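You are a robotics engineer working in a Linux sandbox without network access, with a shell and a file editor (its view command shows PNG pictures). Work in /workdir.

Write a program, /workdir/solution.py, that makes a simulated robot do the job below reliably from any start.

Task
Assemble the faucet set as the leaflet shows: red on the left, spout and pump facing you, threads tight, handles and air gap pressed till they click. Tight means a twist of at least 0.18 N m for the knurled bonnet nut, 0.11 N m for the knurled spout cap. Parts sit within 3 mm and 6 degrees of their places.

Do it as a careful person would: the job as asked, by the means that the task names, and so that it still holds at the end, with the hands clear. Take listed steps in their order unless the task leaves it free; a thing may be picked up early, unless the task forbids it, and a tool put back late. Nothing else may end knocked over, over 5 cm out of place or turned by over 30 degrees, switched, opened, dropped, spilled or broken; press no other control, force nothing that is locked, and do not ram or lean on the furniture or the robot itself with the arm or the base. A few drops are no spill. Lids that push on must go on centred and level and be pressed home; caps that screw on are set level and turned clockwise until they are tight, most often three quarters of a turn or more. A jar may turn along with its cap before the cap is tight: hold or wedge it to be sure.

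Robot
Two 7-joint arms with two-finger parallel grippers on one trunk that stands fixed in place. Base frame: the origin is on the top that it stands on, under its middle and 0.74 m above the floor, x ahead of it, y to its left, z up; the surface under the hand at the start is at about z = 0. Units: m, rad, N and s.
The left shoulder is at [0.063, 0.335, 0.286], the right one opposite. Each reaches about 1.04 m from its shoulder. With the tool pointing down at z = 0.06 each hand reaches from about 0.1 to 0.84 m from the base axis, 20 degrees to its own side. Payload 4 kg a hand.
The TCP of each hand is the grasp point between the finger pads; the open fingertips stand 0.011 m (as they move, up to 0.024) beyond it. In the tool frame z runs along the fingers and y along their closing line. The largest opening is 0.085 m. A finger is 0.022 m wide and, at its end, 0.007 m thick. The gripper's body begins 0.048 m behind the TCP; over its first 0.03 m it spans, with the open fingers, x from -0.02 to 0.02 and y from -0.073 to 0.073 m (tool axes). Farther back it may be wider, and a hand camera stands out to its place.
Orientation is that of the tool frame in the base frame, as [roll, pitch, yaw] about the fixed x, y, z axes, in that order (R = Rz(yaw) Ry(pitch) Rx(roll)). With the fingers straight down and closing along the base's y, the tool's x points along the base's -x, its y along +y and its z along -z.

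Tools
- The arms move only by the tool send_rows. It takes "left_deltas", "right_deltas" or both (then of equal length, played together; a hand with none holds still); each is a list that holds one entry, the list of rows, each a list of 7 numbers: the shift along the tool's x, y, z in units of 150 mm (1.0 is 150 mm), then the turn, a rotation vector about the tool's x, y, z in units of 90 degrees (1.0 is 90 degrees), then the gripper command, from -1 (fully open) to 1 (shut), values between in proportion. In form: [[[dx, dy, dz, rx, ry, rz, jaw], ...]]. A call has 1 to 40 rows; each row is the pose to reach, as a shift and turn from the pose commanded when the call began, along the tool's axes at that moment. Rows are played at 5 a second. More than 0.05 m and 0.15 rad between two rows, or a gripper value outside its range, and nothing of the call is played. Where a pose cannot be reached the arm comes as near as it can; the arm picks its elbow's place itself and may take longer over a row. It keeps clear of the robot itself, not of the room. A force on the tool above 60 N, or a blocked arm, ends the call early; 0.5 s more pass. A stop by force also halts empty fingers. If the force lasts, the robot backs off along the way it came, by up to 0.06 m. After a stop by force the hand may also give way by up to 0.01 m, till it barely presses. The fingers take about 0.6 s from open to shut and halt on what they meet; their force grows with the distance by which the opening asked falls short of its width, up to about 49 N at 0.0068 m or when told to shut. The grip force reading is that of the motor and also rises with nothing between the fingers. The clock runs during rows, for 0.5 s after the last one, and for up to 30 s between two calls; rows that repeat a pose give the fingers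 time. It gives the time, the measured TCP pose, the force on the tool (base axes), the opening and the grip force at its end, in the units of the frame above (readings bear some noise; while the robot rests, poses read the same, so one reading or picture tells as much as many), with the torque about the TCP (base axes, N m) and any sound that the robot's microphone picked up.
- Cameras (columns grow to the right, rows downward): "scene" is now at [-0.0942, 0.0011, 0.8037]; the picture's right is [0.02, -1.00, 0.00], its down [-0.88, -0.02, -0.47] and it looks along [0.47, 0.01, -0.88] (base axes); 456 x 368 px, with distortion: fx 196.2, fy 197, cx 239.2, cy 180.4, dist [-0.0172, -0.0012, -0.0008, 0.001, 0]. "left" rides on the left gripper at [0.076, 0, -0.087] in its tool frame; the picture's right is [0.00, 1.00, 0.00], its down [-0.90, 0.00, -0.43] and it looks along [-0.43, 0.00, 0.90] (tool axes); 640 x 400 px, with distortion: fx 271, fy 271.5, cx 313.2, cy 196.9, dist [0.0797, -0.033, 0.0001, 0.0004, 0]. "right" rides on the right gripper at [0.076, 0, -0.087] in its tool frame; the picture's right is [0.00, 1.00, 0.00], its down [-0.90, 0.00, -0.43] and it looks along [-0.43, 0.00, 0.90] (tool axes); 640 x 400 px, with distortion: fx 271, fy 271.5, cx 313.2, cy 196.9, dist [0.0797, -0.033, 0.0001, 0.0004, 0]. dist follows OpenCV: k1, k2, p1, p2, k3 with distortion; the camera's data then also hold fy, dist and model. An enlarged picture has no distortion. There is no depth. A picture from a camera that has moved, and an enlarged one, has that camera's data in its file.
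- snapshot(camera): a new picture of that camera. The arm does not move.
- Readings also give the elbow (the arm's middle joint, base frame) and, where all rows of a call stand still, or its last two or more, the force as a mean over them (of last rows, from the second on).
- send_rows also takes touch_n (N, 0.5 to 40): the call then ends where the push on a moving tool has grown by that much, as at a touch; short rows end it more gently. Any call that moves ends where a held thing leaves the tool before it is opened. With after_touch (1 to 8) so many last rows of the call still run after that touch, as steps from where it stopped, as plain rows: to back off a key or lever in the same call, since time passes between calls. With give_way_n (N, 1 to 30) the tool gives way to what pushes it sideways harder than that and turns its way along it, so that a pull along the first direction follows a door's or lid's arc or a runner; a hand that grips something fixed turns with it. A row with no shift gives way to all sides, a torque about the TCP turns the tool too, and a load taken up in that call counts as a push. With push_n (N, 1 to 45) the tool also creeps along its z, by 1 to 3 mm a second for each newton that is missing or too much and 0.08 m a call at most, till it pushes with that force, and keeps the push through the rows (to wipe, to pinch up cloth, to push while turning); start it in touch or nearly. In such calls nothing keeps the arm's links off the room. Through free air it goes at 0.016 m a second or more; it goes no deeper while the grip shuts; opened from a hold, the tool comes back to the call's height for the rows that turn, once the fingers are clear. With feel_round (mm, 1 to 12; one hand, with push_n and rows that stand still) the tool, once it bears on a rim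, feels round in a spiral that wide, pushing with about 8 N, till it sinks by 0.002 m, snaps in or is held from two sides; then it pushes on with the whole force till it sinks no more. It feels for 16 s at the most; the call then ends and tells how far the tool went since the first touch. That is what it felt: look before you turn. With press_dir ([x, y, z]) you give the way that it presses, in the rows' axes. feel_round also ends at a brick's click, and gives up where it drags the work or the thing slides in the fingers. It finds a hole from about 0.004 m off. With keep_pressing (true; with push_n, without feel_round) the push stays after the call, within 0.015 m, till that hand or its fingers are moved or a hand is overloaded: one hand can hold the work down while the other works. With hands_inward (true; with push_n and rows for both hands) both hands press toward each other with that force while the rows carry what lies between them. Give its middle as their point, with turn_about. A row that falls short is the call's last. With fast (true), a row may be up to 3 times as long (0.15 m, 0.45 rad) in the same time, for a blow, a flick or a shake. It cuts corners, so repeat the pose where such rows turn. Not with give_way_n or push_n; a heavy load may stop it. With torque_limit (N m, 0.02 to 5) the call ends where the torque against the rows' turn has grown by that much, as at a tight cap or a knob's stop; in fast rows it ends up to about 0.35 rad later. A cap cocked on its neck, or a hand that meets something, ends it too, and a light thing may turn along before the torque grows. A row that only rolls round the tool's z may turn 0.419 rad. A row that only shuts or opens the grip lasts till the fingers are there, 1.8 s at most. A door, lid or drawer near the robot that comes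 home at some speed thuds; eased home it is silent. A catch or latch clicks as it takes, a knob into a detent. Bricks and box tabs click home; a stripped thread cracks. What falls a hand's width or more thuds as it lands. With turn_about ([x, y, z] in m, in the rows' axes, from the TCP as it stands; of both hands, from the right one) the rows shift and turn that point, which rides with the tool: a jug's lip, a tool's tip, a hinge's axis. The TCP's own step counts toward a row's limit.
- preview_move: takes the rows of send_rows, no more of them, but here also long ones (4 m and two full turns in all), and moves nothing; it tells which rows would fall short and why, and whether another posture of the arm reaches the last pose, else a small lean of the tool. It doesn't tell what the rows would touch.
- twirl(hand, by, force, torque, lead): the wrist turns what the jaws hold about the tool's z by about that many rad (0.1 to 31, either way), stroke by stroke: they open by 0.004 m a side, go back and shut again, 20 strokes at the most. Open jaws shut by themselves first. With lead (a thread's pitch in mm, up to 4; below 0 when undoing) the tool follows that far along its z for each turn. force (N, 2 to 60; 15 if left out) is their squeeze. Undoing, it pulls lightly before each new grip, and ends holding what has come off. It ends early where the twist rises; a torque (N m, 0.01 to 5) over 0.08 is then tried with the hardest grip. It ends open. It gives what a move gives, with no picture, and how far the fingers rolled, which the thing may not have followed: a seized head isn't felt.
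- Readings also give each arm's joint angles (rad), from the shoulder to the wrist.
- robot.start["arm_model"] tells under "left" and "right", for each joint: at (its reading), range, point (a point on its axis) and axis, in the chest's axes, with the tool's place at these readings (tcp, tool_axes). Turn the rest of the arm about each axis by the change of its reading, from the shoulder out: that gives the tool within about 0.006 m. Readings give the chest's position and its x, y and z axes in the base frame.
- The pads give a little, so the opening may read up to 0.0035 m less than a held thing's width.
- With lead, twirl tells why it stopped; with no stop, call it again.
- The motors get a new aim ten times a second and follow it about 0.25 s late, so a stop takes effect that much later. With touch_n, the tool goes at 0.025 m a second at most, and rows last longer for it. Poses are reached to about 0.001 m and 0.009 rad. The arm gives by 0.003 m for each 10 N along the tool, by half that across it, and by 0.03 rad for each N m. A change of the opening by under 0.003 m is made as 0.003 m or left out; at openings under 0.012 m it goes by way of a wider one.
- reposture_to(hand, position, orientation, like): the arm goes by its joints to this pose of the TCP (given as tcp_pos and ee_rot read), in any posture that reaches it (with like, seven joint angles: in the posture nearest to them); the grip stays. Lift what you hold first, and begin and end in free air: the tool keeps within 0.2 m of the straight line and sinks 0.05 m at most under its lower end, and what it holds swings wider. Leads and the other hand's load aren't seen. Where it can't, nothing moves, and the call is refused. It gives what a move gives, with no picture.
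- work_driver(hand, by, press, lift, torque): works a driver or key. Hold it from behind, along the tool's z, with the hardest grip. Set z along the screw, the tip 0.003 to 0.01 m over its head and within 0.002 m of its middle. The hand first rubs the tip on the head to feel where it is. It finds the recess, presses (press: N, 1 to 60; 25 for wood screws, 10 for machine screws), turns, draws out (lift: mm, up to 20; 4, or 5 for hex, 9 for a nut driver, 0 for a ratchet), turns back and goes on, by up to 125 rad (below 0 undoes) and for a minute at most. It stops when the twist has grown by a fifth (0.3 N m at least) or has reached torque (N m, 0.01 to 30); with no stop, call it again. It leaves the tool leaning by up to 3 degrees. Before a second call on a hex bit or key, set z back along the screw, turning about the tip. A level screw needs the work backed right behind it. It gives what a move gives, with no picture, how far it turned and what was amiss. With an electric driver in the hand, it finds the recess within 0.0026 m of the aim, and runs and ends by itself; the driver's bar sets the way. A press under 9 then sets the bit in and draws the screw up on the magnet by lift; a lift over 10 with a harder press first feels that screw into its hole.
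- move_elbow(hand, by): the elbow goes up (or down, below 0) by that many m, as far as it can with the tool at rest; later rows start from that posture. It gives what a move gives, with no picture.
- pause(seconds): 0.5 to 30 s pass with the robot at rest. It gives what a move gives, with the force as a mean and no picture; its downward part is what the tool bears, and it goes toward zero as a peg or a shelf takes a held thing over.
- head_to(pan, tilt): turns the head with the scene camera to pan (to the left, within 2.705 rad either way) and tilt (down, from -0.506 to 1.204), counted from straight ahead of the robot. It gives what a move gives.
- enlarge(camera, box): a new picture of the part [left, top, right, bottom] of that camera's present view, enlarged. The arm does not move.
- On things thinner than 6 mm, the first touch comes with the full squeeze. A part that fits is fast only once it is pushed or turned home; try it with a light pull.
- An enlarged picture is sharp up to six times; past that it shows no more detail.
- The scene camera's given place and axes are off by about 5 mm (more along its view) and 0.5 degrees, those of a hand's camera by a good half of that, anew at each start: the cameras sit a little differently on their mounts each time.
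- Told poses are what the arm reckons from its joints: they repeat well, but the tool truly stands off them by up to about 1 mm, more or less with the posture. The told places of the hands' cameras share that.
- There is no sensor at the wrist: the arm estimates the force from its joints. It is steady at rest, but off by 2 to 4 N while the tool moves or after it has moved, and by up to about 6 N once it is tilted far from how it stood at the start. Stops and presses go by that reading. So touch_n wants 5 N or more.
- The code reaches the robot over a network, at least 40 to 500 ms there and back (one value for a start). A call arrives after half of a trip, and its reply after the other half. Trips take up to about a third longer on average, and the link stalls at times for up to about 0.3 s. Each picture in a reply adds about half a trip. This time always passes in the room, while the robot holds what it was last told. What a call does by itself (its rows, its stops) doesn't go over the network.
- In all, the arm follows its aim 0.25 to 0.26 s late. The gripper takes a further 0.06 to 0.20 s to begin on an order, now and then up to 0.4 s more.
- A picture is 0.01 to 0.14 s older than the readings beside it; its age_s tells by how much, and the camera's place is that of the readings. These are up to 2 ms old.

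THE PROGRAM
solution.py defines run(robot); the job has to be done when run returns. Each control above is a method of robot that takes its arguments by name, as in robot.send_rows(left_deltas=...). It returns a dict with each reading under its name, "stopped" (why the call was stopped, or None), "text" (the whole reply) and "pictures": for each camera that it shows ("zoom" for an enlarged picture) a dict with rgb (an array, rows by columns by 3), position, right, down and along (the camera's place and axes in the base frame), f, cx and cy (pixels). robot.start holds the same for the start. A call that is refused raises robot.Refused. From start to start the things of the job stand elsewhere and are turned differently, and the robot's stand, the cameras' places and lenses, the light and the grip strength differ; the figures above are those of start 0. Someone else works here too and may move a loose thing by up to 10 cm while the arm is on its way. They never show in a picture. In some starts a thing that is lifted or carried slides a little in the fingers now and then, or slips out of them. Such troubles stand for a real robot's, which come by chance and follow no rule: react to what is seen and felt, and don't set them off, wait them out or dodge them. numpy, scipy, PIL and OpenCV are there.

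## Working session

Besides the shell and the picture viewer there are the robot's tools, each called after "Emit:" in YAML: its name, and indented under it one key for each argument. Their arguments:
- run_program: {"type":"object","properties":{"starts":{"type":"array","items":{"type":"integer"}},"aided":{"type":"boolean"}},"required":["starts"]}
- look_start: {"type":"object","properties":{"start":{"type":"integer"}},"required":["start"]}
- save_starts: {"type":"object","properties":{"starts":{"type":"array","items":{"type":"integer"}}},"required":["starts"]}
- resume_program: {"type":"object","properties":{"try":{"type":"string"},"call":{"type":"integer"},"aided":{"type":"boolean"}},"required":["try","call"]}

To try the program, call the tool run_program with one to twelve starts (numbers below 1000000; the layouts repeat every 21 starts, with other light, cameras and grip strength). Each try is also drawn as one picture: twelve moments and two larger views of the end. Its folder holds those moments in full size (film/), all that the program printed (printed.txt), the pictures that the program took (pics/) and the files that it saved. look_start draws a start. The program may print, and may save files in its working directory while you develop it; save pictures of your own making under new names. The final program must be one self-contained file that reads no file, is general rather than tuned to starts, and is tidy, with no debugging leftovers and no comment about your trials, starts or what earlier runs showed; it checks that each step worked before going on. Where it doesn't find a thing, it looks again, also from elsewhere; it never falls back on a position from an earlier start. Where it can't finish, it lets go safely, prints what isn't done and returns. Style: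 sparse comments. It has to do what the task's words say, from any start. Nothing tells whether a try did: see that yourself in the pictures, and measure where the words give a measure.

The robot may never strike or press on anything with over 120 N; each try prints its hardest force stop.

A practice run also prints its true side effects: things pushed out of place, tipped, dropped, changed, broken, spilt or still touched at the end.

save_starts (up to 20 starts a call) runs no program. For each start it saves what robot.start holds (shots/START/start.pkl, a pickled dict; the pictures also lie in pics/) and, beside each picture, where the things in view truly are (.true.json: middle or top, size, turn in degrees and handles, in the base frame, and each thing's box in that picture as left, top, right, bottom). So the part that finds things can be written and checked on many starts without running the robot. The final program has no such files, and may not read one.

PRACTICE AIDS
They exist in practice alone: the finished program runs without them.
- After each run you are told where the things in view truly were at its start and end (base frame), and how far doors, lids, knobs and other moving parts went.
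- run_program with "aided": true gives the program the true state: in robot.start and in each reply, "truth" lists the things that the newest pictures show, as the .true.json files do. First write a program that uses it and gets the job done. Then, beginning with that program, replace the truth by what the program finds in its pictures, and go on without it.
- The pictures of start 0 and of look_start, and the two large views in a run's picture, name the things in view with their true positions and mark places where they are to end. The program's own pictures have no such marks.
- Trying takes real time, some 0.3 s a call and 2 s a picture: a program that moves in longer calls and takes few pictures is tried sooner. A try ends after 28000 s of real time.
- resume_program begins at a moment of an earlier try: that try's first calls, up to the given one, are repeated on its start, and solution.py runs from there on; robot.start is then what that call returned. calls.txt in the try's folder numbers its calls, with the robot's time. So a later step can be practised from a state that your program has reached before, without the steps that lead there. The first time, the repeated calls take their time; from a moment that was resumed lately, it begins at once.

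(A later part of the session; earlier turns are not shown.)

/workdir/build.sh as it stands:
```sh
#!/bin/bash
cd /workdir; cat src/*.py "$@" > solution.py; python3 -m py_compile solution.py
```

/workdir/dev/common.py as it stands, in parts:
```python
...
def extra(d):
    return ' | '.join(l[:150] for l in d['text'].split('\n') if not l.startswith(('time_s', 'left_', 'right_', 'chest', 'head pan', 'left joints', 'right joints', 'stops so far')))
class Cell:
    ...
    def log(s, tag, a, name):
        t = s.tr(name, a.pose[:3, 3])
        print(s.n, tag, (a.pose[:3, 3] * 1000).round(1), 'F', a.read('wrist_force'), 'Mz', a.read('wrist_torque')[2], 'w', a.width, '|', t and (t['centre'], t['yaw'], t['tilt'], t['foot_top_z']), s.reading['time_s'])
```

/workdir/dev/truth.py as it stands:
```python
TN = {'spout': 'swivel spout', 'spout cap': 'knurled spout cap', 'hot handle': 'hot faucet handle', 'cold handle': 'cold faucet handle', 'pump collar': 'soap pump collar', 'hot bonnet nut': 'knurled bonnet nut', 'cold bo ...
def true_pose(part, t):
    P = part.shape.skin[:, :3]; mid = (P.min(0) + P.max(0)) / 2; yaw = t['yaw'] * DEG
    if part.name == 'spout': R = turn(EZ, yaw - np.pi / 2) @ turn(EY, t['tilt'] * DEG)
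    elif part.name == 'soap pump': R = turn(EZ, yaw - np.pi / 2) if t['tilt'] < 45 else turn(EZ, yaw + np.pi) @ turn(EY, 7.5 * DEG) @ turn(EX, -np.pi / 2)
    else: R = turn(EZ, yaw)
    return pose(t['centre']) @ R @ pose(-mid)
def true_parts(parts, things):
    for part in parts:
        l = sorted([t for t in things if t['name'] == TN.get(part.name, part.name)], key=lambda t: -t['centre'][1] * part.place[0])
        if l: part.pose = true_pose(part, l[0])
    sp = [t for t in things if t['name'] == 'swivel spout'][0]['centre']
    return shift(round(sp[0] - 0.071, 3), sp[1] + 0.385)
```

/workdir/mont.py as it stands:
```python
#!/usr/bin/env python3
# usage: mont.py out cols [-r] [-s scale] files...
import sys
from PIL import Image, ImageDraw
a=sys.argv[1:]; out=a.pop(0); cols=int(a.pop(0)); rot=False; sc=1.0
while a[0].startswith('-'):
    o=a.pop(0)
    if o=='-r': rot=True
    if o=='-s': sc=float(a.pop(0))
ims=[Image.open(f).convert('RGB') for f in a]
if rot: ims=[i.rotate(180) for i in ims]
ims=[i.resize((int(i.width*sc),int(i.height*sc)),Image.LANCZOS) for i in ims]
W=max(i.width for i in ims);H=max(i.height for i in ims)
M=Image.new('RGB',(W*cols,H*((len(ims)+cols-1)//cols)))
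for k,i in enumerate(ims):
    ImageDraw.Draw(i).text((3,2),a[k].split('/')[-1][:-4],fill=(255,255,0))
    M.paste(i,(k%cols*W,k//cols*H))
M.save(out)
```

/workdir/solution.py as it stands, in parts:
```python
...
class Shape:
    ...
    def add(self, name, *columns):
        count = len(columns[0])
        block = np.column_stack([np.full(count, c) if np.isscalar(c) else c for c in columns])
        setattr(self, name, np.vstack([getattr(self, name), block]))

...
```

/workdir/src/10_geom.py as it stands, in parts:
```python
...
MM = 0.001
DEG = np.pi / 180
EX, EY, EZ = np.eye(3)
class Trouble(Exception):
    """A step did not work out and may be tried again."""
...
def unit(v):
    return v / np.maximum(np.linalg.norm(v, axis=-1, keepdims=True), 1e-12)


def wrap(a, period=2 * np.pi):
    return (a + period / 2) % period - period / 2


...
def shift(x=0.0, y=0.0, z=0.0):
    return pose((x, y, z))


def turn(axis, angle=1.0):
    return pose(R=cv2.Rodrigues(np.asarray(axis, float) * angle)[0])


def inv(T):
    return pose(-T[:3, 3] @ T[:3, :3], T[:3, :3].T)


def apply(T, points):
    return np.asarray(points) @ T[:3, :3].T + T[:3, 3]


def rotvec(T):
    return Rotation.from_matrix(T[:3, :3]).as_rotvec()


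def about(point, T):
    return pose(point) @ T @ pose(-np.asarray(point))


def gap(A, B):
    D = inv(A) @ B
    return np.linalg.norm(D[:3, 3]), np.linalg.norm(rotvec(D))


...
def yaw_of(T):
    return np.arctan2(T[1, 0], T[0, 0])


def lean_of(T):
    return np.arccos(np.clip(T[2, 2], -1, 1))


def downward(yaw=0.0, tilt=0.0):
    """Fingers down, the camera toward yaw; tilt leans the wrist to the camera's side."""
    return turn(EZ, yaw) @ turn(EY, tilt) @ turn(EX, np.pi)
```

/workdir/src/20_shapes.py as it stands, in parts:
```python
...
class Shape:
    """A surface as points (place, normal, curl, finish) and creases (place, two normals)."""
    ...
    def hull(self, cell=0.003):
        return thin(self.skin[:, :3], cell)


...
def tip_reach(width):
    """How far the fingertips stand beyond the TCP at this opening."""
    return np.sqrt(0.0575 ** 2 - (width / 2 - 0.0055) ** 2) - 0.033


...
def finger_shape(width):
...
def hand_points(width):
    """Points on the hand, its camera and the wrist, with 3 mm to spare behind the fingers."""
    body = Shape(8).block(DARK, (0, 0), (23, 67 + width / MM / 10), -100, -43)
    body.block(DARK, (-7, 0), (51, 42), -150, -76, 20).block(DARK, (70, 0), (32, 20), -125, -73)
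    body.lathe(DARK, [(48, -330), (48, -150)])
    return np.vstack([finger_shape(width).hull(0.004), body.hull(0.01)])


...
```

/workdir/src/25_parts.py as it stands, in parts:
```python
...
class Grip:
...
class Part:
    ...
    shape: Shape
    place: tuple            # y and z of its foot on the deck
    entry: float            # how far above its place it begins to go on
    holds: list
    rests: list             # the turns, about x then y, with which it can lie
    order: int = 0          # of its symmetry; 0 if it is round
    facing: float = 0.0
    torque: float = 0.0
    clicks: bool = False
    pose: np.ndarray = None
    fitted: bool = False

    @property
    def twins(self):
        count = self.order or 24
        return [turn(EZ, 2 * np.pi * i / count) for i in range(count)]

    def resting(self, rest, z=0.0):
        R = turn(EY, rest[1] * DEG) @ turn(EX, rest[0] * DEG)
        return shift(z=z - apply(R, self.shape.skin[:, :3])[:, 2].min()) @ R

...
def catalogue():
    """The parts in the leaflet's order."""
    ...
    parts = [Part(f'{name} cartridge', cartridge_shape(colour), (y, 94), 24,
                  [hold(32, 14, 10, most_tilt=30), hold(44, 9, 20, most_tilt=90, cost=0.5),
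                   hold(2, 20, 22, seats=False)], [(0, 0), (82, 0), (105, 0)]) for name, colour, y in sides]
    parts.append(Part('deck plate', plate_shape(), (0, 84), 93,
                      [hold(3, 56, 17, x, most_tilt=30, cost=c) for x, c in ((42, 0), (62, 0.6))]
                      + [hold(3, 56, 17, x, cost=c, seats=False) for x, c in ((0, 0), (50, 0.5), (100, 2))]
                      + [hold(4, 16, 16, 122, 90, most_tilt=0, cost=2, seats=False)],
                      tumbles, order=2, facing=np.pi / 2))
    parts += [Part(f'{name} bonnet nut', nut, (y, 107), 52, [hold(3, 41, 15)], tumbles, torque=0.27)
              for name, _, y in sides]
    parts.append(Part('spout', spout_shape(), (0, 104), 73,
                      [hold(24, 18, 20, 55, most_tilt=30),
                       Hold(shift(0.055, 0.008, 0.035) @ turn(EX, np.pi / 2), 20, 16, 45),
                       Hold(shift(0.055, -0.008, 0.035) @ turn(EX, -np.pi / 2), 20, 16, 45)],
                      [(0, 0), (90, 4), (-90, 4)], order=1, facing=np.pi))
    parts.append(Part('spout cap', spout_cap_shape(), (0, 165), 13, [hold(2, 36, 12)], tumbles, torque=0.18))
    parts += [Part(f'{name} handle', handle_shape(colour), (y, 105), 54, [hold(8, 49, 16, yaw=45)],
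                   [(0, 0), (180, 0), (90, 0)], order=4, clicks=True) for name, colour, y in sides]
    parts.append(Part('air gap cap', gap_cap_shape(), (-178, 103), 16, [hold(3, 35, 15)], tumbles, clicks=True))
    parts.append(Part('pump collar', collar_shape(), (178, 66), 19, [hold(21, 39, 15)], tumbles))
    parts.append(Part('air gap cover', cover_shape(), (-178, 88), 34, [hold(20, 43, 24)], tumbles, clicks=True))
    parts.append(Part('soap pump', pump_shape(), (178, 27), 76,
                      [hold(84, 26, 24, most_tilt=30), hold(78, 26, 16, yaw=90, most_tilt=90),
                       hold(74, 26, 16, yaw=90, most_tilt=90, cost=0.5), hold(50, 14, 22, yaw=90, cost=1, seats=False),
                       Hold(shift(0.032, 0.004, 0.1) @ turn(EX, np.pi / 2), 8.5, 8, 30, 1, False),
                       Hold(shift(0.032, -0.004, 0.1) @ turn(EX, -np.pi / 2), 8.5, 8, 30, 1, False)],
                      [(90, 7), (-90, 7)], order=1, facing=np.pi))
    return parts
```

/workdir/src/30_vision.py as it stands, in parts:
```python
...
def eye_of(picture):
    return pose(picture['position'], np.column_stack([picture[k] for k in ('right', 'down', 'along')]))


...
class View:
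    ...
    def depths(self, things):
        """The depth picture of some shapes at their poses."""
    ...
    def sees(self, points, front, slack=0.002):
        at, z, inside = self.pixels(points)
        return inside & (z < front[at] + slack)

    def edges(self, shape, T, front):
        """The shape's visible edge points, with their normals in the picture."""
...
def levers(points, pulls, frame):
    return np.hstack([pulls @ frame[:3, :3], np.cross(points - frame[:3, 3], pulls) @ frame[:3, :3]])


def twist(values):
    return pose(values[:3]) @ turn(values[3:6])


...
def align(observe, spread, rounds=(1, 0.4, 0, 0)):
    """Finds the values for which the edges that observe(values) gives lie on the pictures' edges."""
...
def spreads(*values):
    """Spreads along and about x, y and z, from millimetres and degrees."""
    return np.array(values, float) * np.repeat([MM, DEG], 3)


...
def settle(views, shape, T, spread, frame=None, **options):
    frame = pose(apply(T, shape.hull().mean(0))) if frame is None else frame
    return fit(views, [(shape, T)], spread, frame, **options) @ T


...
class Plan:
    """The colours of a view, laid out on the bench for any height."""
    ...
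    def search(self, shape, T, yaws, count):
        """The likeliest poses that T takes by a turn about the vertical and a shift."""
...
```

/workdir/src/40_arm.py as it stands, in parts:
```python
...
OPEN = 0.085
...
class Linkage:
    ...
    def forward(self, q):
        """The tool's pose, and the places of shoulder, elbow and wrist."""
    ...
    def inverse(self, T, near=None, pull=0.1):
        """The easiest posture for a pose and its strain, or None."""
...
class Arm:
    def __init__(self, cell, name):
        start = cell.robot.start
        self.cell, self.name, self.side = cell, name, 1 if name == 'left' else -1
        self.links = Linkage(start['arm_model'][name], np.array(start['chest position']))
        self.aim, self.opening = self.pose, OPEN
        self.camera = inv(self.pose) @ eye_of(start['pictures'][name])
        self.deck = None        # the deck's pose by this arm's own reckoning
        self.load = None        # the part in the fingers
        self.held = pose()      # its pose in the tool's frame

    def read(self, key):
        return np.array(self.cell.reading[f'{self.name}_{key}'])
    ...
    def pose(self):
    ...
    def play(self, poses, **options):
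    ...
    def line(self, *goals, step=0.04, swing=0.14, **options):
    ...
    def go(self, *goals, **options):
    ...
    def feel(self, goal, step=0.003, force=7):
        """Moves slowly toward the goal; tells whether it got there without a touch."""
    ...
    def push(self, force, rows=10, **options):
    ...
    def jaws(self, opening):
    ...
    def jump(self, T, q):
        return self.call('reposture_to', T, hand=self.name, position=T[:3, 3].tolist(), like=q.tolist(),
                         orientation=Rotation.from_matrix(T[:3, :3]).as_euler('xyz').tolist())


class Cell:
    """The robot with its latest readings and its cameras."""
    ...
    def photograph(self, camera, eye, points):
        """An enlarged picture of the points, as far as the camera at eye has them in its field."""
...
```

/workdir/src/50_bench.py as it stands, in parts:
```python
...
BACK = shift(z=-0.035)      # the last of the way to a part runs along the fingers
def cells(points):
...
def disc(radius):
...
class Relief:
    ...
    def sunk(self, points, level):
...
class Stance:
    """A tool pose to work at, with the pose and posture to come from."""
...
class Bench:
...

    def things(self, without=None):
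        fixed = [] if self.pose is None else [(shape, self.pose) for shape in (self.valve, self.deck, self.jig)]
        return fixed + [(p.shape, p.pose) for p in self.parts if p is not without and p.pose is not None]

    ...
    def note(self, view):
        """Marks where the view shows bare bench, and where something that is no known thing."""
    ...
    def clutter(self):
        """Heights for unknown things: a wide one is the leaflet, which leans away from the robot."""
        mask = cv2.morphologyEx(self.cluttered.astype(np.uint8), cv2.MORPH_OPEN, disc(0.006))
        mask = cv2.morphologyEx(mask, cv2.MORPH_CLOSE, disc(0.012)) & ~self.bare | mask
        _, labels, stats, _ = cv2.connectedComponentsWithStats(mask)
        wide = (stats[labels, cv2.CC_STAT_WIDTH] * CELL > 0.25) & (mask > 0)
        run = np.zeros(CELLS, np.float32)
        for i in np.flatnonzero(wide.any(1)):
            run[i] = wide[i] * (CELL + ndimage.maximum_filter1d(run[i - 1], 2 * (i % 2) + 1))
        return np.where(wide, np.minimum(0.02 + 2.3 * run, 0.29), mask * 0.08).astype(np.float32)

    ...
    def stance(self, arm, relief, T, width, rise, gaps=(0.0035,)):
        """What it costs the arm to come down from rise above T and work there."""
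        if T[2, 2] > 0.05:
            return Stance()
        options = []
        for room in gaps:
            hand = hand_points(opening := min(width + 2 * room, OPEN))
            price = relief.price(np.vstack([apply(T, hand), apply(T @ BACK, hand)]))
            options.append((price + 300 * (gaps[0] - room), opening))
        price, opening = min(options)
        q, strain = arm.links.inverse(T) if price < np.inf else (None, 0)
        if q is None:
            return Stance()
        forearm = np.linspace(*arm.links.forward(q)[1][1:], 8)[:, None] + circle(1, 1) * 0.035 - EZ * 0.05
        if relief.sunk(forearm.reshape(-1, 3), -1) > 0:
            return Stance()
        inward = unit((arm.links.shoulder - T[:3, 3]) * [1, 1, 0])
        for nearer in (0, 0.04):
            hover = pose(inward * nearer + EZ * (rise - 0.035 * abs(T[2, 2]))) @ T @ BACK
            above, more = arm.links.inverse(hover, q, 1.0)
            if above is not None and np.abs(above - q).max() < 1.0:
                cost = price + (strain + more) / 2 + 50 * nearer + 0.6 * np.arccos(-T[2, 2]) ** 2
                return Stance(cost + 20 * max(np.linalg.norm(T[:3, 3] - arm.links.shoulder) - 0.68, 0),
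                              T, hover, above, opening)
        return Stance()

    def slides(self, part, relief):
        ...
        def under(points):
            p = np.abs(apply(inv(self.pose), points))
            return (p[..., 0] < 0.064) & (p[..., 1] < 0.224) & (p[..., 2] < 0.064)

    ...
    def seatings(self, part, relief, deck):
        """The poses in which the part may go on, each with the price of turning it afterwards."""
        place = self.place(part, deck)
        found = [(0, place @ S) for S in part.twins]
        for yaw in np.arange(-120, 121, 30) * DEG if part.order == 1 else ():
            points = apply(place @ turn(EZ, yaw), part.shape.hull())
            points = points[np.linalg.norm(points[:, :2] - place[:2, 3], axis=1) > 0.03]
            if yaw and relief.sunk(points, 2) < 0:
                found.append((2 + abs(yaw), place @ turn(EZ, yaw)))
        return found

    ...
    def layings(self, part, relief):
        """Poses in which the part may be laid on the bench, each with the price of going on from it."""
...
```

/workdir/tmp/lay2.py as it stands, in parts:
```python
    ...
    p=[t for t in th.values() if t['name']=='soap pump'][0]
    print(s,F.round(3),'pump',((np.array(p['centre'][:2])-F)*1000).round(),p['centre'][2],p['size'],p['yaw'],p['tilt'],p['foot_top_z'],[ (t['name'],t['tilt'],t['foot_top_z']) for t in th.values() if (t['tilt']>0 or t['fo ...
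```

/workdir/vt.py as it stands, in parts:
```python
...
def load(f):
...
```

```bash
cd /workdir && ./mont.py tmp/a.png 2 -s 0.9 tmp/rel0.png tmp/rel6.png; cat > tmp/p2.py <<'E'
exec(open('dev/off.py').read())
for p in catalogue():
    import collections
    d=collections.defaultdict(list)
    for g in p.grips: d[round(g.width/MM),g.seats].append(round(np.arccos(np.clip(-g.tool[2,2],-1,1))/DEG))
    print(p.name,{k:(len(v),sorted(set(v))) for k,v in d.items()})
E
python3 tmp/p2.py
```

```text
hot cartridge {(14, True): (5, [0, 15, 30]), (9, True): (13, [0, 15, 30, 45, 60, 75, 90]), (20, False): (5, [0, 15, 105])}
cold cartridge {(14, True): (5, [0, 15, 30]), (9, True): (13, [0, 15, 30, 45, 60, 75, 90]), (20, False): (5, [0, 15, 105])}
deck plate {(56, True): (20, [0, 15, 30]), (56, False): (58, [0, 15, 30, 45, 60, 75, 90, 105, 120, 135]), (16, False): (2, [0])}
hot bonnet nut {(41, True): (19, [0, 15, 30, 45, 60, 75, 90, 105, 120, 135])}
cold bonnet nut {(41, True): (19, [0, 15, 30, 45, 60, 75, 90, 105, 120, 135])}
spout {(18, True): (8, [0, 15, 30]), (20, True): (9, [90])}
spout cap {(36, True): (19, [0, 15, 30, 45, 60, 75, 90, 105, 120, 135])}
hot handle {(49, True): (38, [0, 15, 30, 45, 60, 75, 90, 105, 120, 135])}
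cold handle {(49, True): (38, [0, 15, 30, 45, 60, 75, 90, 105, 120, 135])}
air gap cap {(35, True): (19, [0, 15, 30, 45, 60, 75, 90, 105, 120, 135])}
pump collar {(39, True): (19, [0, 15, 30, 45, 60, 75, 90, 105, 120, 135])}
air gap cover {(43, True): (19, [0, 15, 30, 45, 60, 75, 90, 105, 120, 135])}
soap pump {(26, True): (18, [0, 15, 30, 75, 90]), (14, False): (16, [90, 105, 120, 135]), (8, False): (20, [90])}
```

View /workdir/tmp/a.png

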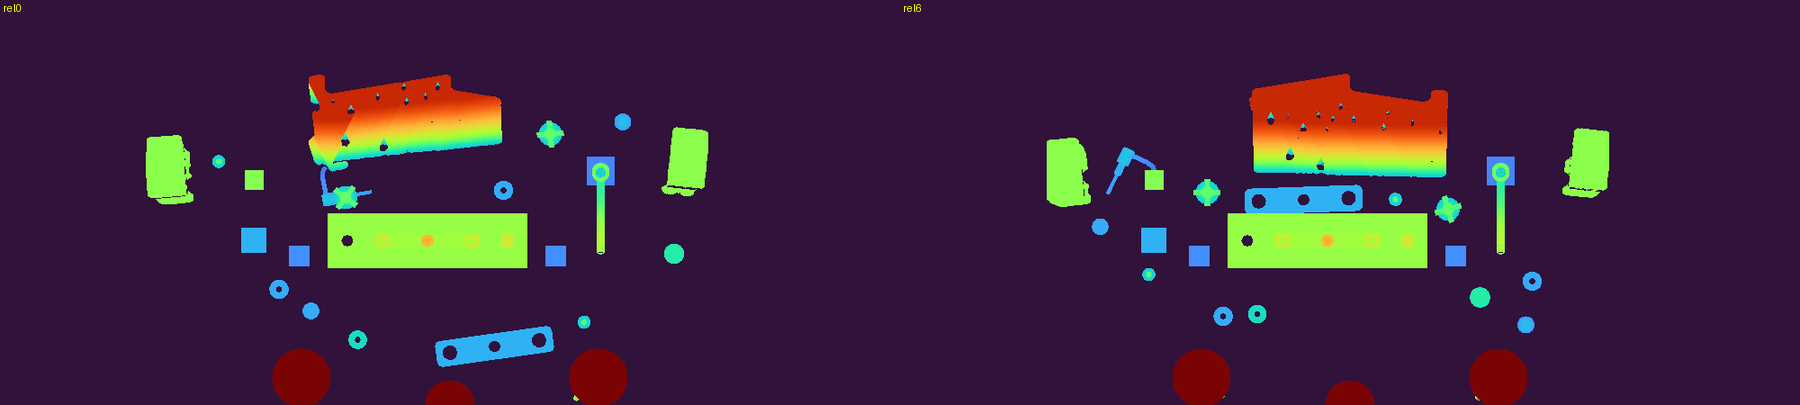

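```bash
cd /workdir && python3 - <<'E'
s=open('src/25_parts.py').read()
s=s.replace("[hold(8, 49, 16, yaw=45)],","[hold(8, 49, 16, yaw=45), hold(49, 58, 18, most_tilt=45, cost=1.5)],")
s=s.replace("hold(78, 26, 16, yaw=90, most_tilt=90),\n                       hold(74, 26, 16, yaw=90, most_tilt=90, cost=0.5), ","hold(71, 26, 22, yaw=90, most_tilt=90),\n                       hold(65, 26, 22, yaw=90, most_tilt=60, cost=0.3), ")
s=s.replace("    clicks: bool = False\n","    clicks: bool = False\n    sinks: float = 0.0      # from how far above its place it slides home by itself\n")
s=s.replace("[(90, 7), (-90, 7)], order=1, facing=np.pi))","[(90, 7), (-90, 7)], order=1, facing=np.pi, sinks=13))")
open('src/25_parts.py','w').write(s)
s=open('src/50_bench.py').read()
s=s.replace("(p[..., 0] < 0.064) & (p[..., 1] < 0.224)","(p[..., 0] < 0.066) & (p[..., 1] < 0.226)")
s=s.replace("mask = cv2.morphologyEx(mask, cv2.MORPH_CLOSE, disc(0.012)) & ~self.bare | mask","mask = ndimage.binary_fill_holes(mask).astype(np.uint8)")
s=s.replace('''                found.append((2 + abs(yaw), place @ turn(EZ, yaw)))
        return found''','''                found.append((2 + abs(yaw), place @ turn(EZ, yaw)))
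        return found + [(price + 1, shift(z=part.sinks * MM) @ T) for price, T in found if part.sinks]''')
open('src/50_bench.py','w').write(s)
E
cat > src/60_worker.py <<'E'
# ---------------------------------------------------------------- moving and looking

def box_around(point, half):
    return point + np.array(list(itertools.product((-1, 1), repeat=3))) * half


class Worker:
    """Moves the hands over the bench and keeps its picture of the bench up to date."""

    def __init__(self, robot):
        self.cell = Cell(robot)
        self.arms = self.cell.arms
        self.bench = Bench(self.arms)
        self.active = None

    def travel(self, arm, T, q):
        """Follows the arc of the joints to T, lifted over whatever stands in the way."""
        if self.active not in (None, arm):
            self.park(self.active)
        self.active = arm
        relief = self.bench.relief(arm.load)
        points = hand_points(arm.width)
        if arm.load:
            points = np.vstack([points, apply(arm.held, arm.load.shape.hull())])

        def route(*postures):
            arc = [arm.links.forward(a + (b - a) * t)[0] for a, b in zip(postures, postures[1:])
                   for t in np.linspace(0, 1, int(np.abs(b - a).max() / 0.08) + 2)]
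            arc = [arm.aim] + arc[1:-1] + [T]
            lifts = [max(relief.sunk(apply(P, points), -1) + 0.02, 0) for P in arc]
            lifts = ndimage.maximum_filter1d(lifts, 3)
            return [shift(z=lift) @ P for lift, P in zip(lifts, arc)] + [T], max(lifts)

        path, lift = route(arm.joints, q)
        if lift > 0.15:
            middle = arm.links.forward((arm.joints + q) / 2)[0]
            middle[:3, 3] = 0.42, 0.5 * middle[1, 3], 0.33
            via = arm.links.inverse(middle, (arm.joints + q) / 2, 1.0)[0]
            if via is not None:
                path = min((path, lift), route(arm.joints, via, q), key=lambda option: option[1])[0]
        if not arm.line(*path, step=0.045):
            if self.cell.reading['stopped']:
                raise Trouble('the arm met something on its way')
            arm.line(shift(z=max(0.38 - arm.aim[2, 3], 0)) @ arm.aim)
            high = shift(z=max(0.38 - T[2, 3], 0)) @ T
            if not arm.jump(high, q):
                raise Trouble('the arm met something on its way')
            arm.go(T)
        if np.abs(arm.joints - q).max() > 0.35:
            arm.jump(T, q)

    def park(self, arm):
        T = shift(0.2, 0.62 * arm.side, 0.42) @ downward(0.6 * arm.side)
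        self.active = arm
        arm.opening = OPEN
        self.travel(arm, T, arm.links.inverse(T, arm.joints)[0])
        self.active = None

    def look(self, arm, points, *ignored):
        """A view of the points, knowing what hides them: the fingers, their load and other things."""
        view = self.cell.photograph(arm.name, arm.pose @ arm.camera, points)
        if arm.load:
            arm.load.pose = arm.pose @ arm.held
        view.hand = view.depths([(finger_shape(arm.width), arm.pose)])
        view.front = np.minimum(view.hand, view.depths(self.bench.things(*ignored)))
        return view

    def overlook(self, point, height, arms, yaws=range(-180, 180, 30), avoid=None):
        """Brings a camera over the point, looking down past the fingers; gives its arm."""
        relief, options = self.bench.relief(), []
        for arm, yaw, lean in itertools.product(arms, yaws, (0, 10, 20)):
            inward = unit((arm.links.shoulder - point) * [1, 1, 0])
            T = (pose(point) @ turn(np.cross(EZ, inward), lean * DEG) @ shift(z=height)
                 @ downward(yaw * DEG, -13 * DEG) @ pose(-arm.camera[:3, 3]))
            q, strain = arm.links.inverse(T, arm.joints)
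            if q is not None and relief.sunk(apply(T, hand_points(OPEN)), -1) < -0.02:
                same = avoid is not None and np.linalg.norm(T[:3, 3] - avoid) < 0.06
                options.append((strain + lean / 10 + 0.1 * np.abs(q - arm.joints).sum() + (arm is not self.active)
                                + 9 * same, arm, T, q))
        if not options:
            raise Trouble('no camera gets there')
        _, arm, T, q = min(options, key=lambda option: option[0])
        arm.opening = OPEN
        self.travel(arm, T, q)
        return arm

    def scene_view(self, pan, half):
        self.cell.call('head_to', pan=pan, tilt=1.05)
        eye = eye_of(self.cell.call('snapshot', camera='scene')['pictures']['scene'])
        middle = eye[:3, 3] - eye[:3, 2] * eye[2, 3] / eye[2, 2]
        return self.cell.photograph('scene', eye, box_around(middle, (half / 2, half, 0))), middle

    def find_deck(self):
        bench = self.bench
        whole = Shape(2)
        whole.skin = np.vstack([bench.deck.skin, bench.valve.skin[::4]])
        for pan in (0.0, 0.45, -0.45):
            view, middle = self.scene_view(pan, 0.42)
            for _, T in Plan(view, middle, (0.25, 0.4)).search(whole, pose(), np.arange(-45, 46, 3) * DEG, 2):
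                T = fit([view], [(bench.valve, T), (bench.deck, T)], spreads(6, 6, 2, 0.1, 0.1, 2), T) @ T
                edge, colour, share = likeness(view, bench.valve, T)
                if edge * colour > 0.3 and share > 0.9:
                    bench.pose = shift(*T[:2, 3]) @ turn(EZ, yaw_of(T))
                    return
        raise Trouble('the deck is not to be seen')

    def calibrate(self, arm):
        """Finds how the camera sits on the hand, and the deck's pose, from the valve seen from all sides."""
        bench, views = self.bench, []
        socket = apply(bench.pose, (0, 0.06 * arm.side, 0.118))
        for yaw, tilt, height in ((90, 0, 0.11), (0, -25, 0.16), (-90, 0, 0.11), (-170, -25, 0.16), (-45, 10, 0.2)):
            T = pose(socket) @ downward(yaw * DEG * arm.side, tilt * DEG) @ shift(z=-height)
            q = arm.links.inverse(T, arm.joints)[0]
            if q is not None:
                self.travel(arm, T, q)
                views.append(self.look(arm, apply(bench.pose, box_around((0, 0.05 * arm.side, 0.13), (0.02, 0.075, 0.04)))))
                views[-1].front = views[-1].hand
        eyes = [view.eye for view in views]

        def observe(values):
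            T = bench.pose @ twist(values)
            for view, eye in zip(views, eyes):
                view.eye = eye @ twist(values[6:])
                points, normals = view.edges(bench.valve, T, view.depths([(bench.valve, T)]))
                pulls = view.pulls(points, normals)
                yield view, points, normals, np.hstack([levers(points, pulls, T), -levers(points, pulls, view.eye)])

        spread = np.r_[spreads(6, 6, 0.4, 0.1, 0.1, 0.8), spreads(2, 2, 3, 0.3, 0.3, 0.3)]
        values = align(observe, spread, (1, 0.5, 0.25, 0.1, 0, 0))
        list(observe(values))
        deck = bench.pose @ twist(values)
        if len(views) < 3 or min(likeness(view, bench.valve, deck)[0] for view in views) < 0.4:
            raise Trouble('the valve body is not where it seemed to be')
        self.cell.mounts[arm.name] = self.cell.mounts[arm.name] @ twist(values[6:])
        arm.deck = bench.pose = shift(*deck[:3, 3]) @ turn(EZ, yaw_of(deck))

    def guesses(self, plan, part, fallen):
        """Poses of the part in the plan's view, each with its merit."""
        bases = [part.resting(rest) for rest in (part.rests if fallen or part.sinks else part.rests[:1])]
        for T in bases + part.stands:
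            yaws = part.yaws(T)
            for score, guess in plan.search(part.shape, T, yaws, 3):
                guess = settle([plan.view], part.shape, guess, spreads(3, 3, 0.5, 0.3, 0.3, 4), rounds=(1, 0))
                edge, colour, share = likeness(plan.view, part.shape, guess)
                yield edge * (score * colour * share) ** 0.5, part, guess

    def identify(self, views, parts, fallen=False):
        """Gives each of the parts the best pose that no other explains better."""
        found = []
        for view in views:
            plan = Plan(view, view.eye[:3, 3], np.full(2, 0.75 * view.eye[2, 3]))
            found += [guess for part in parts for guess in self.guesses(plan, part, fallen)]
        for merit, part, T in sorted(found, key=lambda guess: -guess[0]):
            points = apply(T, part.shape.hull(0.006))
            others = [apply(p.pose, p.shape.hull(0.006)) for p in self.bench.parts if p.pose is not None]
            if part.pose is None and merit > 0.3 and all(
                    (cKDTree(other).query(points)[0] < 0.008).mean() < 0.25 for other in others):
                part.pose = T

    def survey(self):
        bench, views = self.bench, []
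        for arm in self.arms:
            self.calibrate(arm)
            for y in (0.15, 0.43):
                point = apply(bench.pose, (0, y * arm.side, 0))
                self.overlook(point, 0.47, [arm], [90 * arm.side + d for d in (0, -10, 10)])
                views.append(self.look(arm, box_around(point, (0.27, 0.17, 0))))
        self.identify(views, bench.parts)
        for view in views:
            bench.note(view)
        for part in bench.parts:
            if part.pose is None:
                self.seek(part)
        nuts = [part for part in bench.parts if 'nut' in part.name]
        nuts[0].pose, nuts[1].pose = sorted((nut.pose for nut in nuts), key=lambda T: -T[1, 3])

    def seek(self, part, near=None):
        """Looks for the part, however it lies: first near a point, then all over the bench."""
        bench = self.bench
        part.pose = None
        points = [apply(bench.pose, (x, y, 0)) for x in (-0.2, 0.04, 0.28) for y in (-0.45, -0.15, 0.15, 0.45)]
        points.sort(key=lambda p: bench.bare[cells(box_around(p, (0.08, 0.1, 0)))].mean() if near is None
                    else np.linalg.norm(p - near))
        for point in ([] if near is None else [near * [1, 1, 0]]) + points:
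            try:
                arm = self.overlook(point, 0.42, self.arms)
            except Trouble:
                continue
            view = self.look(arm, box_around(point, (0.18, 0.18, 0)))
            self.identify([view], [p for p in bench.parts if p.pose is None], fallen=True)
            bench.note(view)
            if part.pose is not None:
                return
        raise Trouble(f'the {part.name} is nowhere to be seen')

    def spot(self, arm, part, margin):
        """Looks at the part where it was last seen and, if it is not there, in the rest of the view."""
        middle = apply(part.pose, part.shape.hull()).mean(0)
        wide = np.vstack([apply(part.pose, part.shape.hull(0.01)), box_around(middle, (margin, margin, 0))])
        view = self.look(arm, wide, part)
        T = settle([view], part.shape, part.pose, spreads(3, 3, 0.5, 1, 1, 3))
        edge, colour, share = likeness(view, part.shape, T)
        part.pose = T if edge > 0.45 and colour > 0.4 and share > 0.15 else None
        if part.pose is None and margin > 0.1:
            self.identify([view], [part], fallen=True)
        if part.pose is not None and margin > 0.1:
            self.bench.note(view)
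        if part.pose is None:
            self.seek(part, middle)

    def sight_load(self, arm):
        """Measures how the part sits in the fingers."""
        part, tool = arm.load, arm.pose
        points = apply(arm.held, part.shape.hull(0.008))
        points = points[np.abs(points[:, 0]) < 0.08]
        view = self.look(arm, apply(tool, box_around(points[:, None], 0.004).reshape(-1, 3)), part)
        best = (0, None)
        for tilt in (0, 10, -10, 25, -25, 45, -45):
            start = tool @ turn(EY, tilt * DEG) @ arm.held
            T = settle([view], part.shape, start, spreads(1.5, 0.3, 2.5, 0.5, 3, 0.5) * (2 if tilt else 1), tool)
            best = max(best, (likeness(view, part.shape, T)[0], T), key=lambda option: option[0])
            if best[0] > 0.55:
                break
        if best[0] < 0.35:
            raise Trouble('it cannot be made out in the fingers')
        arm.held = inv(tool) @ best[1]
        part.pose = best[1]

    def sight_place(self, arm, part):
        """The pose of the deck at the part's place, as the camera sees it from here."""
        bench = self.bench
        place = bench.place(part, arm.deck)
        centre = place[:3, 3] + EZ * part.entry * MM / 2
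        view = self.look(arm, box_around(centre, (0.025, 0.025, 0.015 + part.entry * MM / 2)))
        fitted = [p for p in bench.parts if p.fitted and p is not part and p.order != 2]
        things = [(bench.valve, arm.deck), (bench.deck, arm.deck)] + [(p.shape, bench.place(p, arm.deck)) for p in fitted]
        hiding = [(p.shape, p.pose) for p in bench.parts if p not in fitted and p.pose is not None]
        view.front = np.minimum(view.hand, view.depths(hiding))
        return view, fit([view], things, spreads(1, 1, 0.2, 0.02, 0.02, 0.02), pose(centre)) @ arm.deck


E
cat > src/70_fitter.py <<'E'
# ---------------------------------------------------------------- the job

class Fitter(Worker):
    def approach(self, part):
        """Brings a hand over the part and looks, until a plan fits what it sees."""
        move, refusals = None, 0
        for _ in range(6):
            before, move = move, self.bench.plan(part, move)
            if move is None:
                middle = apply(part.pose, part.shape.hull()).mean(0) * [1, 1, 0]
                self.spot(self.overlook(middle, 0.3, self.arms, avoid=self.active and self.active.pose[:3, 3]), part, 0.14)
                continue
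            arm = move.arm
            if before and before.arm is arm and np.all(np.less(gap(arm.aim, move.take.hover), (0.03, 0.6))):
                return move
            arm.opening = OPEN
            self.travel(arm, move.take.hover, move.take.posture)
            self.spot(arm, part, 0.13)
        raise Trouble('there is no way to take it')

    def fetch(self, part):
        move = self.approach(part)
        arm, take, grip = move.arm, move.take, move.grip
        hold, seen = inv(part.pose) @ take.tool, part.pose
        rise = max(apply(part.pose, part.shape.hull())[:, 2].max() - take.tool[2, 3], 0)
        arm.go(shift(z=min(rise + 0.02, 0.06)) @ take.tool @ BACK, step=0.03)
        self.spot(arm, part, 0.03)
        middle = part.shape.hull().mean(0)
        if gap(seen @ pose(middle), part.pose @ pose(middle))[0] > 0.006 or self.active is not arm:
            raise Trouble('it has been moved')
        tool = part.pose @ hold
        if not part.order and lean_of(part.pose) < 0.05:
            tool = pose(part.pose[:3, 3] - seen[:3, 3]) @ take.tool
        arm.jaws(take.opening)
        if not (arm.feel(tool @ BACK, 0.005, 9) and arm.feel(tool, 0.004, 9)):
            raise Trouble('the fingers met something on the way down')
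        if abs(arm.jaws(0) - grip.width) > 0.0045:
            raise Trouble('the fingers did not get it')
        arm.load, arm.held = part, inv(arm.pose) @ part.pose
        across = inv(grip.tool)[:3, 3] @ EY - arm.held[1, 3]
        arm.held = shift(y=across) @ arm.held
        arm.go(shift(z=0.004) @ arm.aim, step=0.004)
        if take.slide.any() and not arm.feel(pose(take.slide) @ arm.aim, 0.004, 12):
            raise Trouble('it is caught under the deck')
        arm.go(shift(z=0.035) @ arm.aim, step=0.012)
        self.sight_load(arm)
        return move

    def carry(self, arm, goals, rise):
        """Takes the load over the best of the goals; gives that goal and the stance there."""
        put = self.bench.put(arm, self.bench.relief(arm.load), inv(arm.held), arm.width, goals, rise)
        if put.cost == np.inf:
            raise Trouble('it cannot be put there as it sits in the fingers')
        goal = put.tool @ arm.held
        hover = shift(z=put.hover[2, 3] - put.tool[2, 3]) @ put.tool
        q = arm.links.inverse(hover, put.posture, 1.0)[0]
        self.travel(arm, *((put.hover, put.posture) if q is None else (hover, q)))
        return goal, put

    def release(self, arm, opening):
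        part, arm.load = arm.load, None
        if part:
            part.pose = arm.pose @ arm.held
        arm.jaws(opening)
        arm.line(arm.aim @ BACK, step=0.012)
        arm.line(shift(z=0.07) @ arm.aim, step=0.025)

    def lay_down(self, arm):
        part = arm.load
        goals = [(price, T @ S) for price, T in self.bench.layings(part, self.bench.relief(part))
                 for S in (part.twins if lean_of(T) > 0.3 else part.twins[:1])]
        goal, put = self.carry(arm, goals, 0.08)
        arm.go(shift(z=0.015) @ put.tool, step=0.02)
        arm.feel(shift(z=-0.004) @ put.tool, 0.002, 6)
        self.release(arm, put.opening)

    def seat(self, arm, part):
        bench = self.bench
        goal, put = self.carry(arm, bench.seatings(part, bench.relief(part), arm.deck), part.entry * MM + 0.07)
        self.sight_load(arm)
        deck = self.sight_place(arm, part)[1]
        goal, place = deck @ inv(arm.deck) @ goal, bench.place(part, deck)
        tool = goal @ inv(arm.held)

        def standing():
            return (arm.pose @ arm.held)[2, 3] - place[2, 3]

        above = shift(z=place[2, 3] - goal[2, 3] + part.entry * MM + 0.006) @ tool
        arm.go(shift(z=0.02) @ above, step=0.025)
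        arm.go(above, step=0.008)
        wanted = goal[2, 3] - place[2, 3]
        arm.feel(shift(z=-0.003 if wanted < MM else 0) @ tool, 0.0025, 6)
        self.log('touch', arm, part, standing())
        wanted = max(wanted, part.stands_off * MM) + 0.002
        if standing() > wanted:
            arm.push(15, feel_round=3)
            self.log('felt', arm, part, standing())
        clicks = self.cell.clicks
        arm.push(30 if part.clicks else 10)
        self.log('pushed', arm, part, standing())
        self.sight_load(arm)
        self.log('seen', arm, part, standing())
        if standing() > wanted:
            arm.line(above, step=0.01)
            raise Trouble('it does not go on')
        self.release(arm, put.opening)
        part.fitted = True

    def take_in_place(self, part, grips, turns=(0.0,), arms=None):
        """Takes the fitted part with a grip that has room for these turns about its axis."""
        bench, options = self.bench, []
        relief = bench.relief(part)
        for arm, grip, S in itertools.product(arms or self.arms, grips, part.twins):
            T = arm.deck @ inv(bench.pose) @ part.pose @ S @ grip.tool
            stances = [bench.stance(arm, relief, about(part.pose[:3, 3], turn(EZ, a)) @ T, grip.width, 0.1, (0.005,))
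                       for a in turns]
            cost = max(stance.cost for stance in stances) + grip.cost + (arm is not self.active)
            if cost < np.inf:
                options.append((cost + 0.2 * np.abs(stances[0].posture - arm.joints).sum(), arm, stances[0]))
        if not options:
            raise Trouble('there is no room to take hold of it')
        _, arm, stance = min(options, key=lambda option: option[0])
        arm.opening = stance.opening
        self.travel(arm, stance.hover, stance.posture)
        tool = self.sight_place(arm, part)[1] @ inv(arm.deck) @ stance.tool
        arm.go(shift(z=0.01) @ tool @ BACK, step=0.025)
        return arm, tool

    def tighten(self, part):
        grip = min(part.grips, key=lambda grip: grip.cost)
        part.pose = shift(z=part.pose[2, 3]) @ shift(z=-self.bench.place(part)[2, 3]) @ self.bench.place(part)
        grip = dataclasses.replace(grip, tool=shift(z=0.002) @ grip.tool)
        arm, tool = self.take_in_place(part, [grip], (0, 1.0, -1.0))
        if not arm.feel(tool, 0.004, 9):
            raise Trouble('the fingers met something on the way down')
        for _ in range(4):
            arm.call('twirl', hand=arm.name, by=30, force=20, torque=part.torque, lead=1.5)
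            self.log('twirl', arm, part, arm.pose[2, 3] - tool[2, 3])
            if 'rose to the torque' in self.cell.reading['text']:
                break
        else:
            raise Trouble('it does not get tight')
        part.pose = self.bench.place(part)
        self.release(arm, grip.width + 0.012)

    def press(self, part):
        top = part.shape.hull()[:, 2].max()
        tips = Grip(shift(z=top + 0.002) @ downward() @ shift(z=-tip_reach(0)), -0.01, 0, True)
        arm, tool = self.take_in_place(part, [tips])
        clicks = self.cell.clicks
        arm.feel(shift(z=-0.01) @ tool, 0.003, 7)
        arm.push(45)
        self.log('pressed', arm, part, arm.pose[2, 3] - tool[2, 3])
        arm.line(shift(z=0.09) @ arm.aim, step=0.025)
        if self.cell.clicks == clicks:
            raise Trouble('it did not click')

    def swivel(self, part):
        angle = wrap(yaw_of(self.bench.place(part)) - yaw_of(part.pose))
        grips = [grip for grip in part.grips if grip.seats and grip.cost < 0.5]
        arm, tool = self.take_in_place(part, grips, np.linspace(0, angle, 4))
        if not arm.feel(tool, 0.004, 9):
            raise Trouble('the fingers met something on the way down')
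        width = arm.jaws(0)
        axis = (tool @ inv(grips[0].tool))[:3, 3] if False else self.bench.place(part, arm.deck)[:3, 3]
        arm.play([about(axis, turn(EZ, a)) @ tool for a in np.linspace(0, angle, int(abs(angle) / 0.08) + 2)])
        arm.push(10)
        part.pose = self.bench.place(part)
        self.release(arm, width + 0.01)

    def install(self, part):
        clicks = self.cell.clicks
        while not part.fitted:
            move = self.fetch(part)
            if move.seats:
                self.seat(move.arm, part)
            else:
                self.lay_down(move.arm)
        if part.torque:
            self.tighten(part)
        if part.clicks and self.cell.clicks == clicks:
            self.press(part)
        if part.order == 1 and abs(wrap(yaw_of(self.bench.place(part)) - yaw_of(part.pose))) > 3 * DEG:
            self.swivel(part)
        self.log('done', self.active, part, 0)
        part.pose = self.bench.place(part)

    def recover(self, part):
        arm = self.active
        if arm.load and arm.width > 0.003:
            self.lay_down(arm)
        else:
            lost, arm.load = arm.load, None
            self.release(arm, min(arm.width + 0.01, OPEN))
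            if lost:
                self.seek(part, arm.pose[:3, 3])

    def work(self):
        for arm in self.arms:
            self.park(arm)
        self.find_deck()
        self.survey()
        for part in self.bench.parts:
            for _ in range(4):
                try:
                    self.install(part)
                    break
                except Trouble as trouble:
                    print(f'{part.name}: {trouble}')
                    self.recover(part)
            else:
                return
        self.park(self.active)


E
python3 - <<'E'
s=open('/workdir/src/25_parts.py').read()
s=s.replace("    pose: np.ndarray = None\n","    stands_off: float = 0.0  # how far above its place it stays until it is turned or pressed home\n    stands: list = dataclasses.field(default_factory=list)  # its poses in a holder\n    pose: np.ndarray = None\n")
s=s.replace("order=1, facing=np.pi))","order=1, facing=np.pi,\n                      stands=[shift(z=0.011) @ turn(EY, 3 * DEG)]))")
s=s.replace("facing=np.pi, sinks=13))","facing=np.pi, sinks=13, stands=[shift(z=0.003)]))")
s=s.replace("torque=0.27)","torque=0.27, stands_off=10)").replace("torque=0.18))","torque=0.18, stands_off=10))").replace("clicks=True)","clicks=True, stands_off=6)")
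open('/workdir/src/25_parts.py','w').write(s)
s=open('/workdir/src/50_bench.py').read()
s=s.replace('''    def things(self, without=None):''','''    def things(self, *without):''').replace("if p is not without and p.pose is not None]","if p not in without and p.pose is not None]")
s=s.replace("            return Stance()\n        options = []","            return Stance()\n        options = []")
open('/workdir/src/50_bench.py','w').write(s)
E
cat > dev/trace.py <<'E'
import time, pickle
np.set_printoptions(precision=1, suppress=True, linewidth=200)
LOG = open('log.txt', 'w'); T0 = time.time()
def say(*a): print(*a, file=LOG, flush=True)
def extra(d):
    return ' | '.join(l[:170] for l in d['text'].split('\n') if not l.startswith(('time_s', 'left_', 'right_', 'chest', 'head pan', 'left joints', 'right joints', 'stops so far')))
_call = Cell.call
def call(s, name, **kw):
    s.n = getattr(s, 'n', 0) + 1
    d = _call(s, name, **kw); e = extra(d)
    if name == 'enlarge': s.last = d['pictures']['zoom']
    elif e and name not in ('snapshot', 'head_to'): say('    >', s.n, name, e[:330].replace('the force on the tool changed by as much as was asked', 'touch'))
    elif name == 'reposture_to': say('    >', s.n, name)
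    return d
Cell.call = call
def truth_of(w, part, T=None):
    T = part.pose if T is None else T
    l = [t for t in w.cell.reading.get('truth') or [] if t['name'] == TN.get(part.name, part.name)]
    if not l or T is None: return None, ''
    P = part.shape.skin[:, :3]; c = apply(T, (P.min(0) + P.max(0)) / 2)
    t = min(l, key=lambda t: np.linalg.norm(c - t['centre']))
    return t, 'err%s lean %.0f/%s' % ((c - t['centre']) / MM, lean_of(T) / DEG, t['tilt'])
_look = Worker.look
def look(w, arm, points, *ignored):
    v = _look(w, arm, points, *ignored); c = w.cell
    import sys; why = sys._getframe(1).f_code.co_name
    n = 'v%04d_%s' % (c.n, why); p = dict(c.last)
    cv2.imwrite(n + '.jpg', p.pop('rgb')[:, :, ::-1], [cv2.IMWRITE_JPEG_QUALITY, 98, cv2.IMWRITE_JPEG_SAMPLING_FACTOR, cv2.IMWRITE_JPEG_SAMPLING_FACTOR_444])
    p.update(cam=arm.name, tool=arm.pose, width=arm.width, truth=c.reading.get('truth'), deck=w.bench.pose, armdeck=arm.deck, eye=v.eye, wood=c.wood[arm.name],
             parts={q.name: (q.pose, q.fitted) for q in w.bench.parts}, job=getattr(w, 'job', None), load=arm.load and arm.load.name, held=arm.held)
    pickle.dump(p, open(n + '.pk', 'wb'))
    return v
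Worker.look = look
def traced(cls, name, after=None):
    f = getattr(cls, name)
    def g(w, *a, **k):
        r = f(w, *a, **k); say(w.cell.n, 't%.0f' % w.cell.reading['time_s'], name, after(w, r, *a) if after else ''); return r
    setattr(cls, name, g)
def tilt(T): return np.arccos(-T[2, 2]) / DEG
_like = likeness; LAST = [None]
def likeness(*a): LAST[0] = _like(*a); return LAST[0]
def lk(): return 'like %.2f %.2f %.2f' % LAST[0]
traced(Worker, 'find_deck', lambda w, r: (w.bench.pose[:3, 3] / MM, round(yaw_of(w.bench.pose) / DEG, 2), lk()))
traced(Worker, 'calibrate', lambda w, r, a: '%s %s %.2f mount %s %s %s' % (a.name, a.deck[:3, 3] / MM, yaw_of(a.deck) / DEG, w.cell.mounts[a.name][:3, 3] / MM, rotvec(w.cell.mounts[a.name]) / DEG * 10, lk()))
traced(Worker, 'spot', lambda w, r, a, p, m: '%s %s %s' % (m, lk(), truth_of(w, p)[1]))
traced(Worker, 'seek', lambda w, r, p, *a: '%s %s %s' % (p.name, p.pose[:3, 3] / MM, truth_of(w, p)[1]))
traced(Worker, 'sight_place', lambda w, r, a, p: 'shift %s' % ((w.bench.place(p, r[1]) - w.bench.place(p, a.deck))[:3, 3] / MM))
traced(Fitter, 'approach', lambda w, m, p: '%s w%.0f tilt %.0f/%.0f cost %.1f %.1f %.1f seats %s at %s' % (m.arm.name, m.grip.width / MM, tilt(m.take.tool), tilt(m.put.tool), m.grip.cost, m.take.cost, m.put.cost, m.seats, m.take.tool[:3, 3] / MM))
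traced(Fitter, 'lay_down')
_sl = Worker.sight_load
def sight_load(w, a):
    h = a.held; _sl(w, a); D = a.held @ inv(h)
    say(w.cell.n, 'load w%.1f moved %s %s' % (a.width / MM, D[:3, 3] / MM, rotvec(D) / DEG), lk(), truth_of(w, a.load)[1])
Worker.sight_load = sight_load
def log(w, tag, a, part, x):
    t = truth_of(w, part, w.bench.place(part))[0]
    say(w.cell.n, 't%.0f' % w.cell.reading['time_s'], tag, '%.1f' % (x / MM), 'F', a.read('wrist_force'), t and ((np.array(t['centre']) - w.F) / MM, t['yaw'], t['tilt'], t['foot_top_z']))
Fitter.log = log
_inst = Fitter.install
def install(w, part):
    w.job = part.name; say('=====', part.name, 'real %.0f' % (time.time() - T0)); _inst(w, part)
Fitter.install = install
_rec = Fitter.recover
def recover(w, part):
    import sys; say('!!!!!', w.cell.n, part.name, sys.exc_info()[1]); _rec(w, part)
Fitter.recover = recover
def begin(robot):
    w = Fitter(robot); w.F = np.zeros(3)
    if robot.start.get('truth'): w.F = true_parts([], robot.start['truth'])[:3, 3]
    return w
E
cat > dev/t4.py <<'E'
_id = Worker.identify
def identify(w, views, parts, fallen=False):
    _id(w, views, parts, fallen)
    if len(views) < 4: return
    ref = catalogue(); true_parts(ref, w.cell.robot.start['truth'])
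    for p, r in zip(w.bench.parts, ref):
        if 'nut' in p.name and p.pose is not None or p.name == 'soap pump' or r.pose is None: continue
        if p.pose is None or np.linalg.norm(p.pose[:3, 3] - r.pose[:3, 3]) > 0.008: say('WRONG', p.name, p.pose is None); p.pose = r.pose
Worker.identify = identify
_fetch = Fitter.fetch; DONE = set()
def fetch(w, part):
    m = _fetch(w, part); a = m.arm
    if BOOTH and 'cold' not in part.name and part.name not in DONE:
        DONE.add(part.name); b = w.arms[a.side > 0]
        mid = (part.shape.skin[:, :3].min(0) + part.shape.skin[:, :3].max(0)) / 2; C = np.array([0.42, 0.1 * a.side, 0.36]); r = np.abs(part.shape.hull() - mid).max()
        opts = [pose(C) @ turn(EZ, y) @ pose(-mid) @ inv(a.held) for y in ((0, np.pi) if part.order in (1, 2) else np.arange(0, 6.28, 0.1))]
        opts = [(s + (0 if part.order in (1, 2) else 20 * abs(T[1, 1])), T, q) for T in opts for q, s in [a.links.inverse(T, a.joints)] if q is not None]
        _, T, q = min(opts, key=lambda o: o[0]); w.travel(a, T, q); w.sight_load(a)
        for el in (0, 35):
            d = np.array([0, a.side * np.cos(el * DEG), np.sin(el * DEG)])
            T = pose(C - d * (0.2 + r)) @ downward(a.side * np.pi / 2, -(90 + el) * DEG - 15 * DEG) @ pose(-b.camera[:3, 3])
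            q = b.links.inverse(T, b.joints)[0]
            if q is None or el and part.order in (1, 2): continue
            try: b.jump(T, q)
            except Exception as e: say('booth', e); continue
            booth(w, b, box_around(C, (r, 0, np.abs(part.shape.hull() - mid)[:, 2].max())))
        T = shift(0.2, 0.62 * b.side, 0.42) @ downward(0.6 * b.side); b.jump(T, b.links.inverse(T, b.joints)[0])
    return m
def booth(w, b, pts): w.look(b, pts)
Fitter.fetch = fetch
def run(robot):
    global BOOTH
    w = begin(robot); BOOTH = abs(w.F[1]) < 0.01
    try: w.work()
    finally: print('real', time.time() - T0, 'sim', w.cell.reading['time_s'], [p.name for p in w.bench.parts if not p.fitted])
E
./build.sh dev/truth.py dev/trace.py dev/t4.py; export OMP_NUM_THREADS=1 OPENBLAS_NUM_THREADS=1; python3 tmp/p1.py 1 2 3 4 6 7 8 9 & python3 tmp/p1.py 10 11 12 13 14 15 16 17 18 19 20; wait
```

```text
10 8s deck plate l0/0 c0.6+0.0+0.3 slide34 | soap pump l8/90 c3.7+0.0+8.6
1 8s 
11 7s soap pump l8/90 c3.7+0.8+8.6
2 7s soap pump NONE
12 7s 
13 7s soap pump l8/90 c3.7+0.3+8.6
14 8s air gap cap NONE | soap pump(via l8 w8 c10.8) l7/90 c3.7+0.0+3.7
15 8s soap pump(via l8 w8 c10.8) l7/90 c3.7+0.0+8.7
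16 8s spout cap NONE | soap pump(via l23 w8 c13.5) l7/90 c3.7+0.1+3.6
17 7s deck plate l0/0 c0.6+0.0+0.8 slide30 | air gap cap l15/15 c0.1+2.0+2.5 | soap pump(via l23 w8 c18.1) l7/90 c3.7+0.0+4.4
18 7s soap pump l8/90 c3.7+0.3+3.7
19 7s hot bonnet nut NONE | soap pump l8/90 c3.7+0.8+7.3
20 7s soap pump NONETraceback (most recent call last):
  File "/workdir/tmp/p1.py", line 15, in <module>
    m=b.plan(part); tag=''
  File "/workdir/src/50_bench.py", line 210, in plan
    slides, best = self.slides(part, relief), None
                   ~~~~~~~~~~~^^^^^^^^^^^^^^
  File "/workdir/src/50_bench.py", line 139, in slides
    points = apply(part.pose, part.shape.hull(0.005))
  File "/workdir/src/10_geom.py", line 55, in apply
    return np.asarray(points) @ T[:3, :3].T + T[:3, 3]
                                ~^^^^^^^^
TypeError: 'NoneType' object is not subscriptable
```

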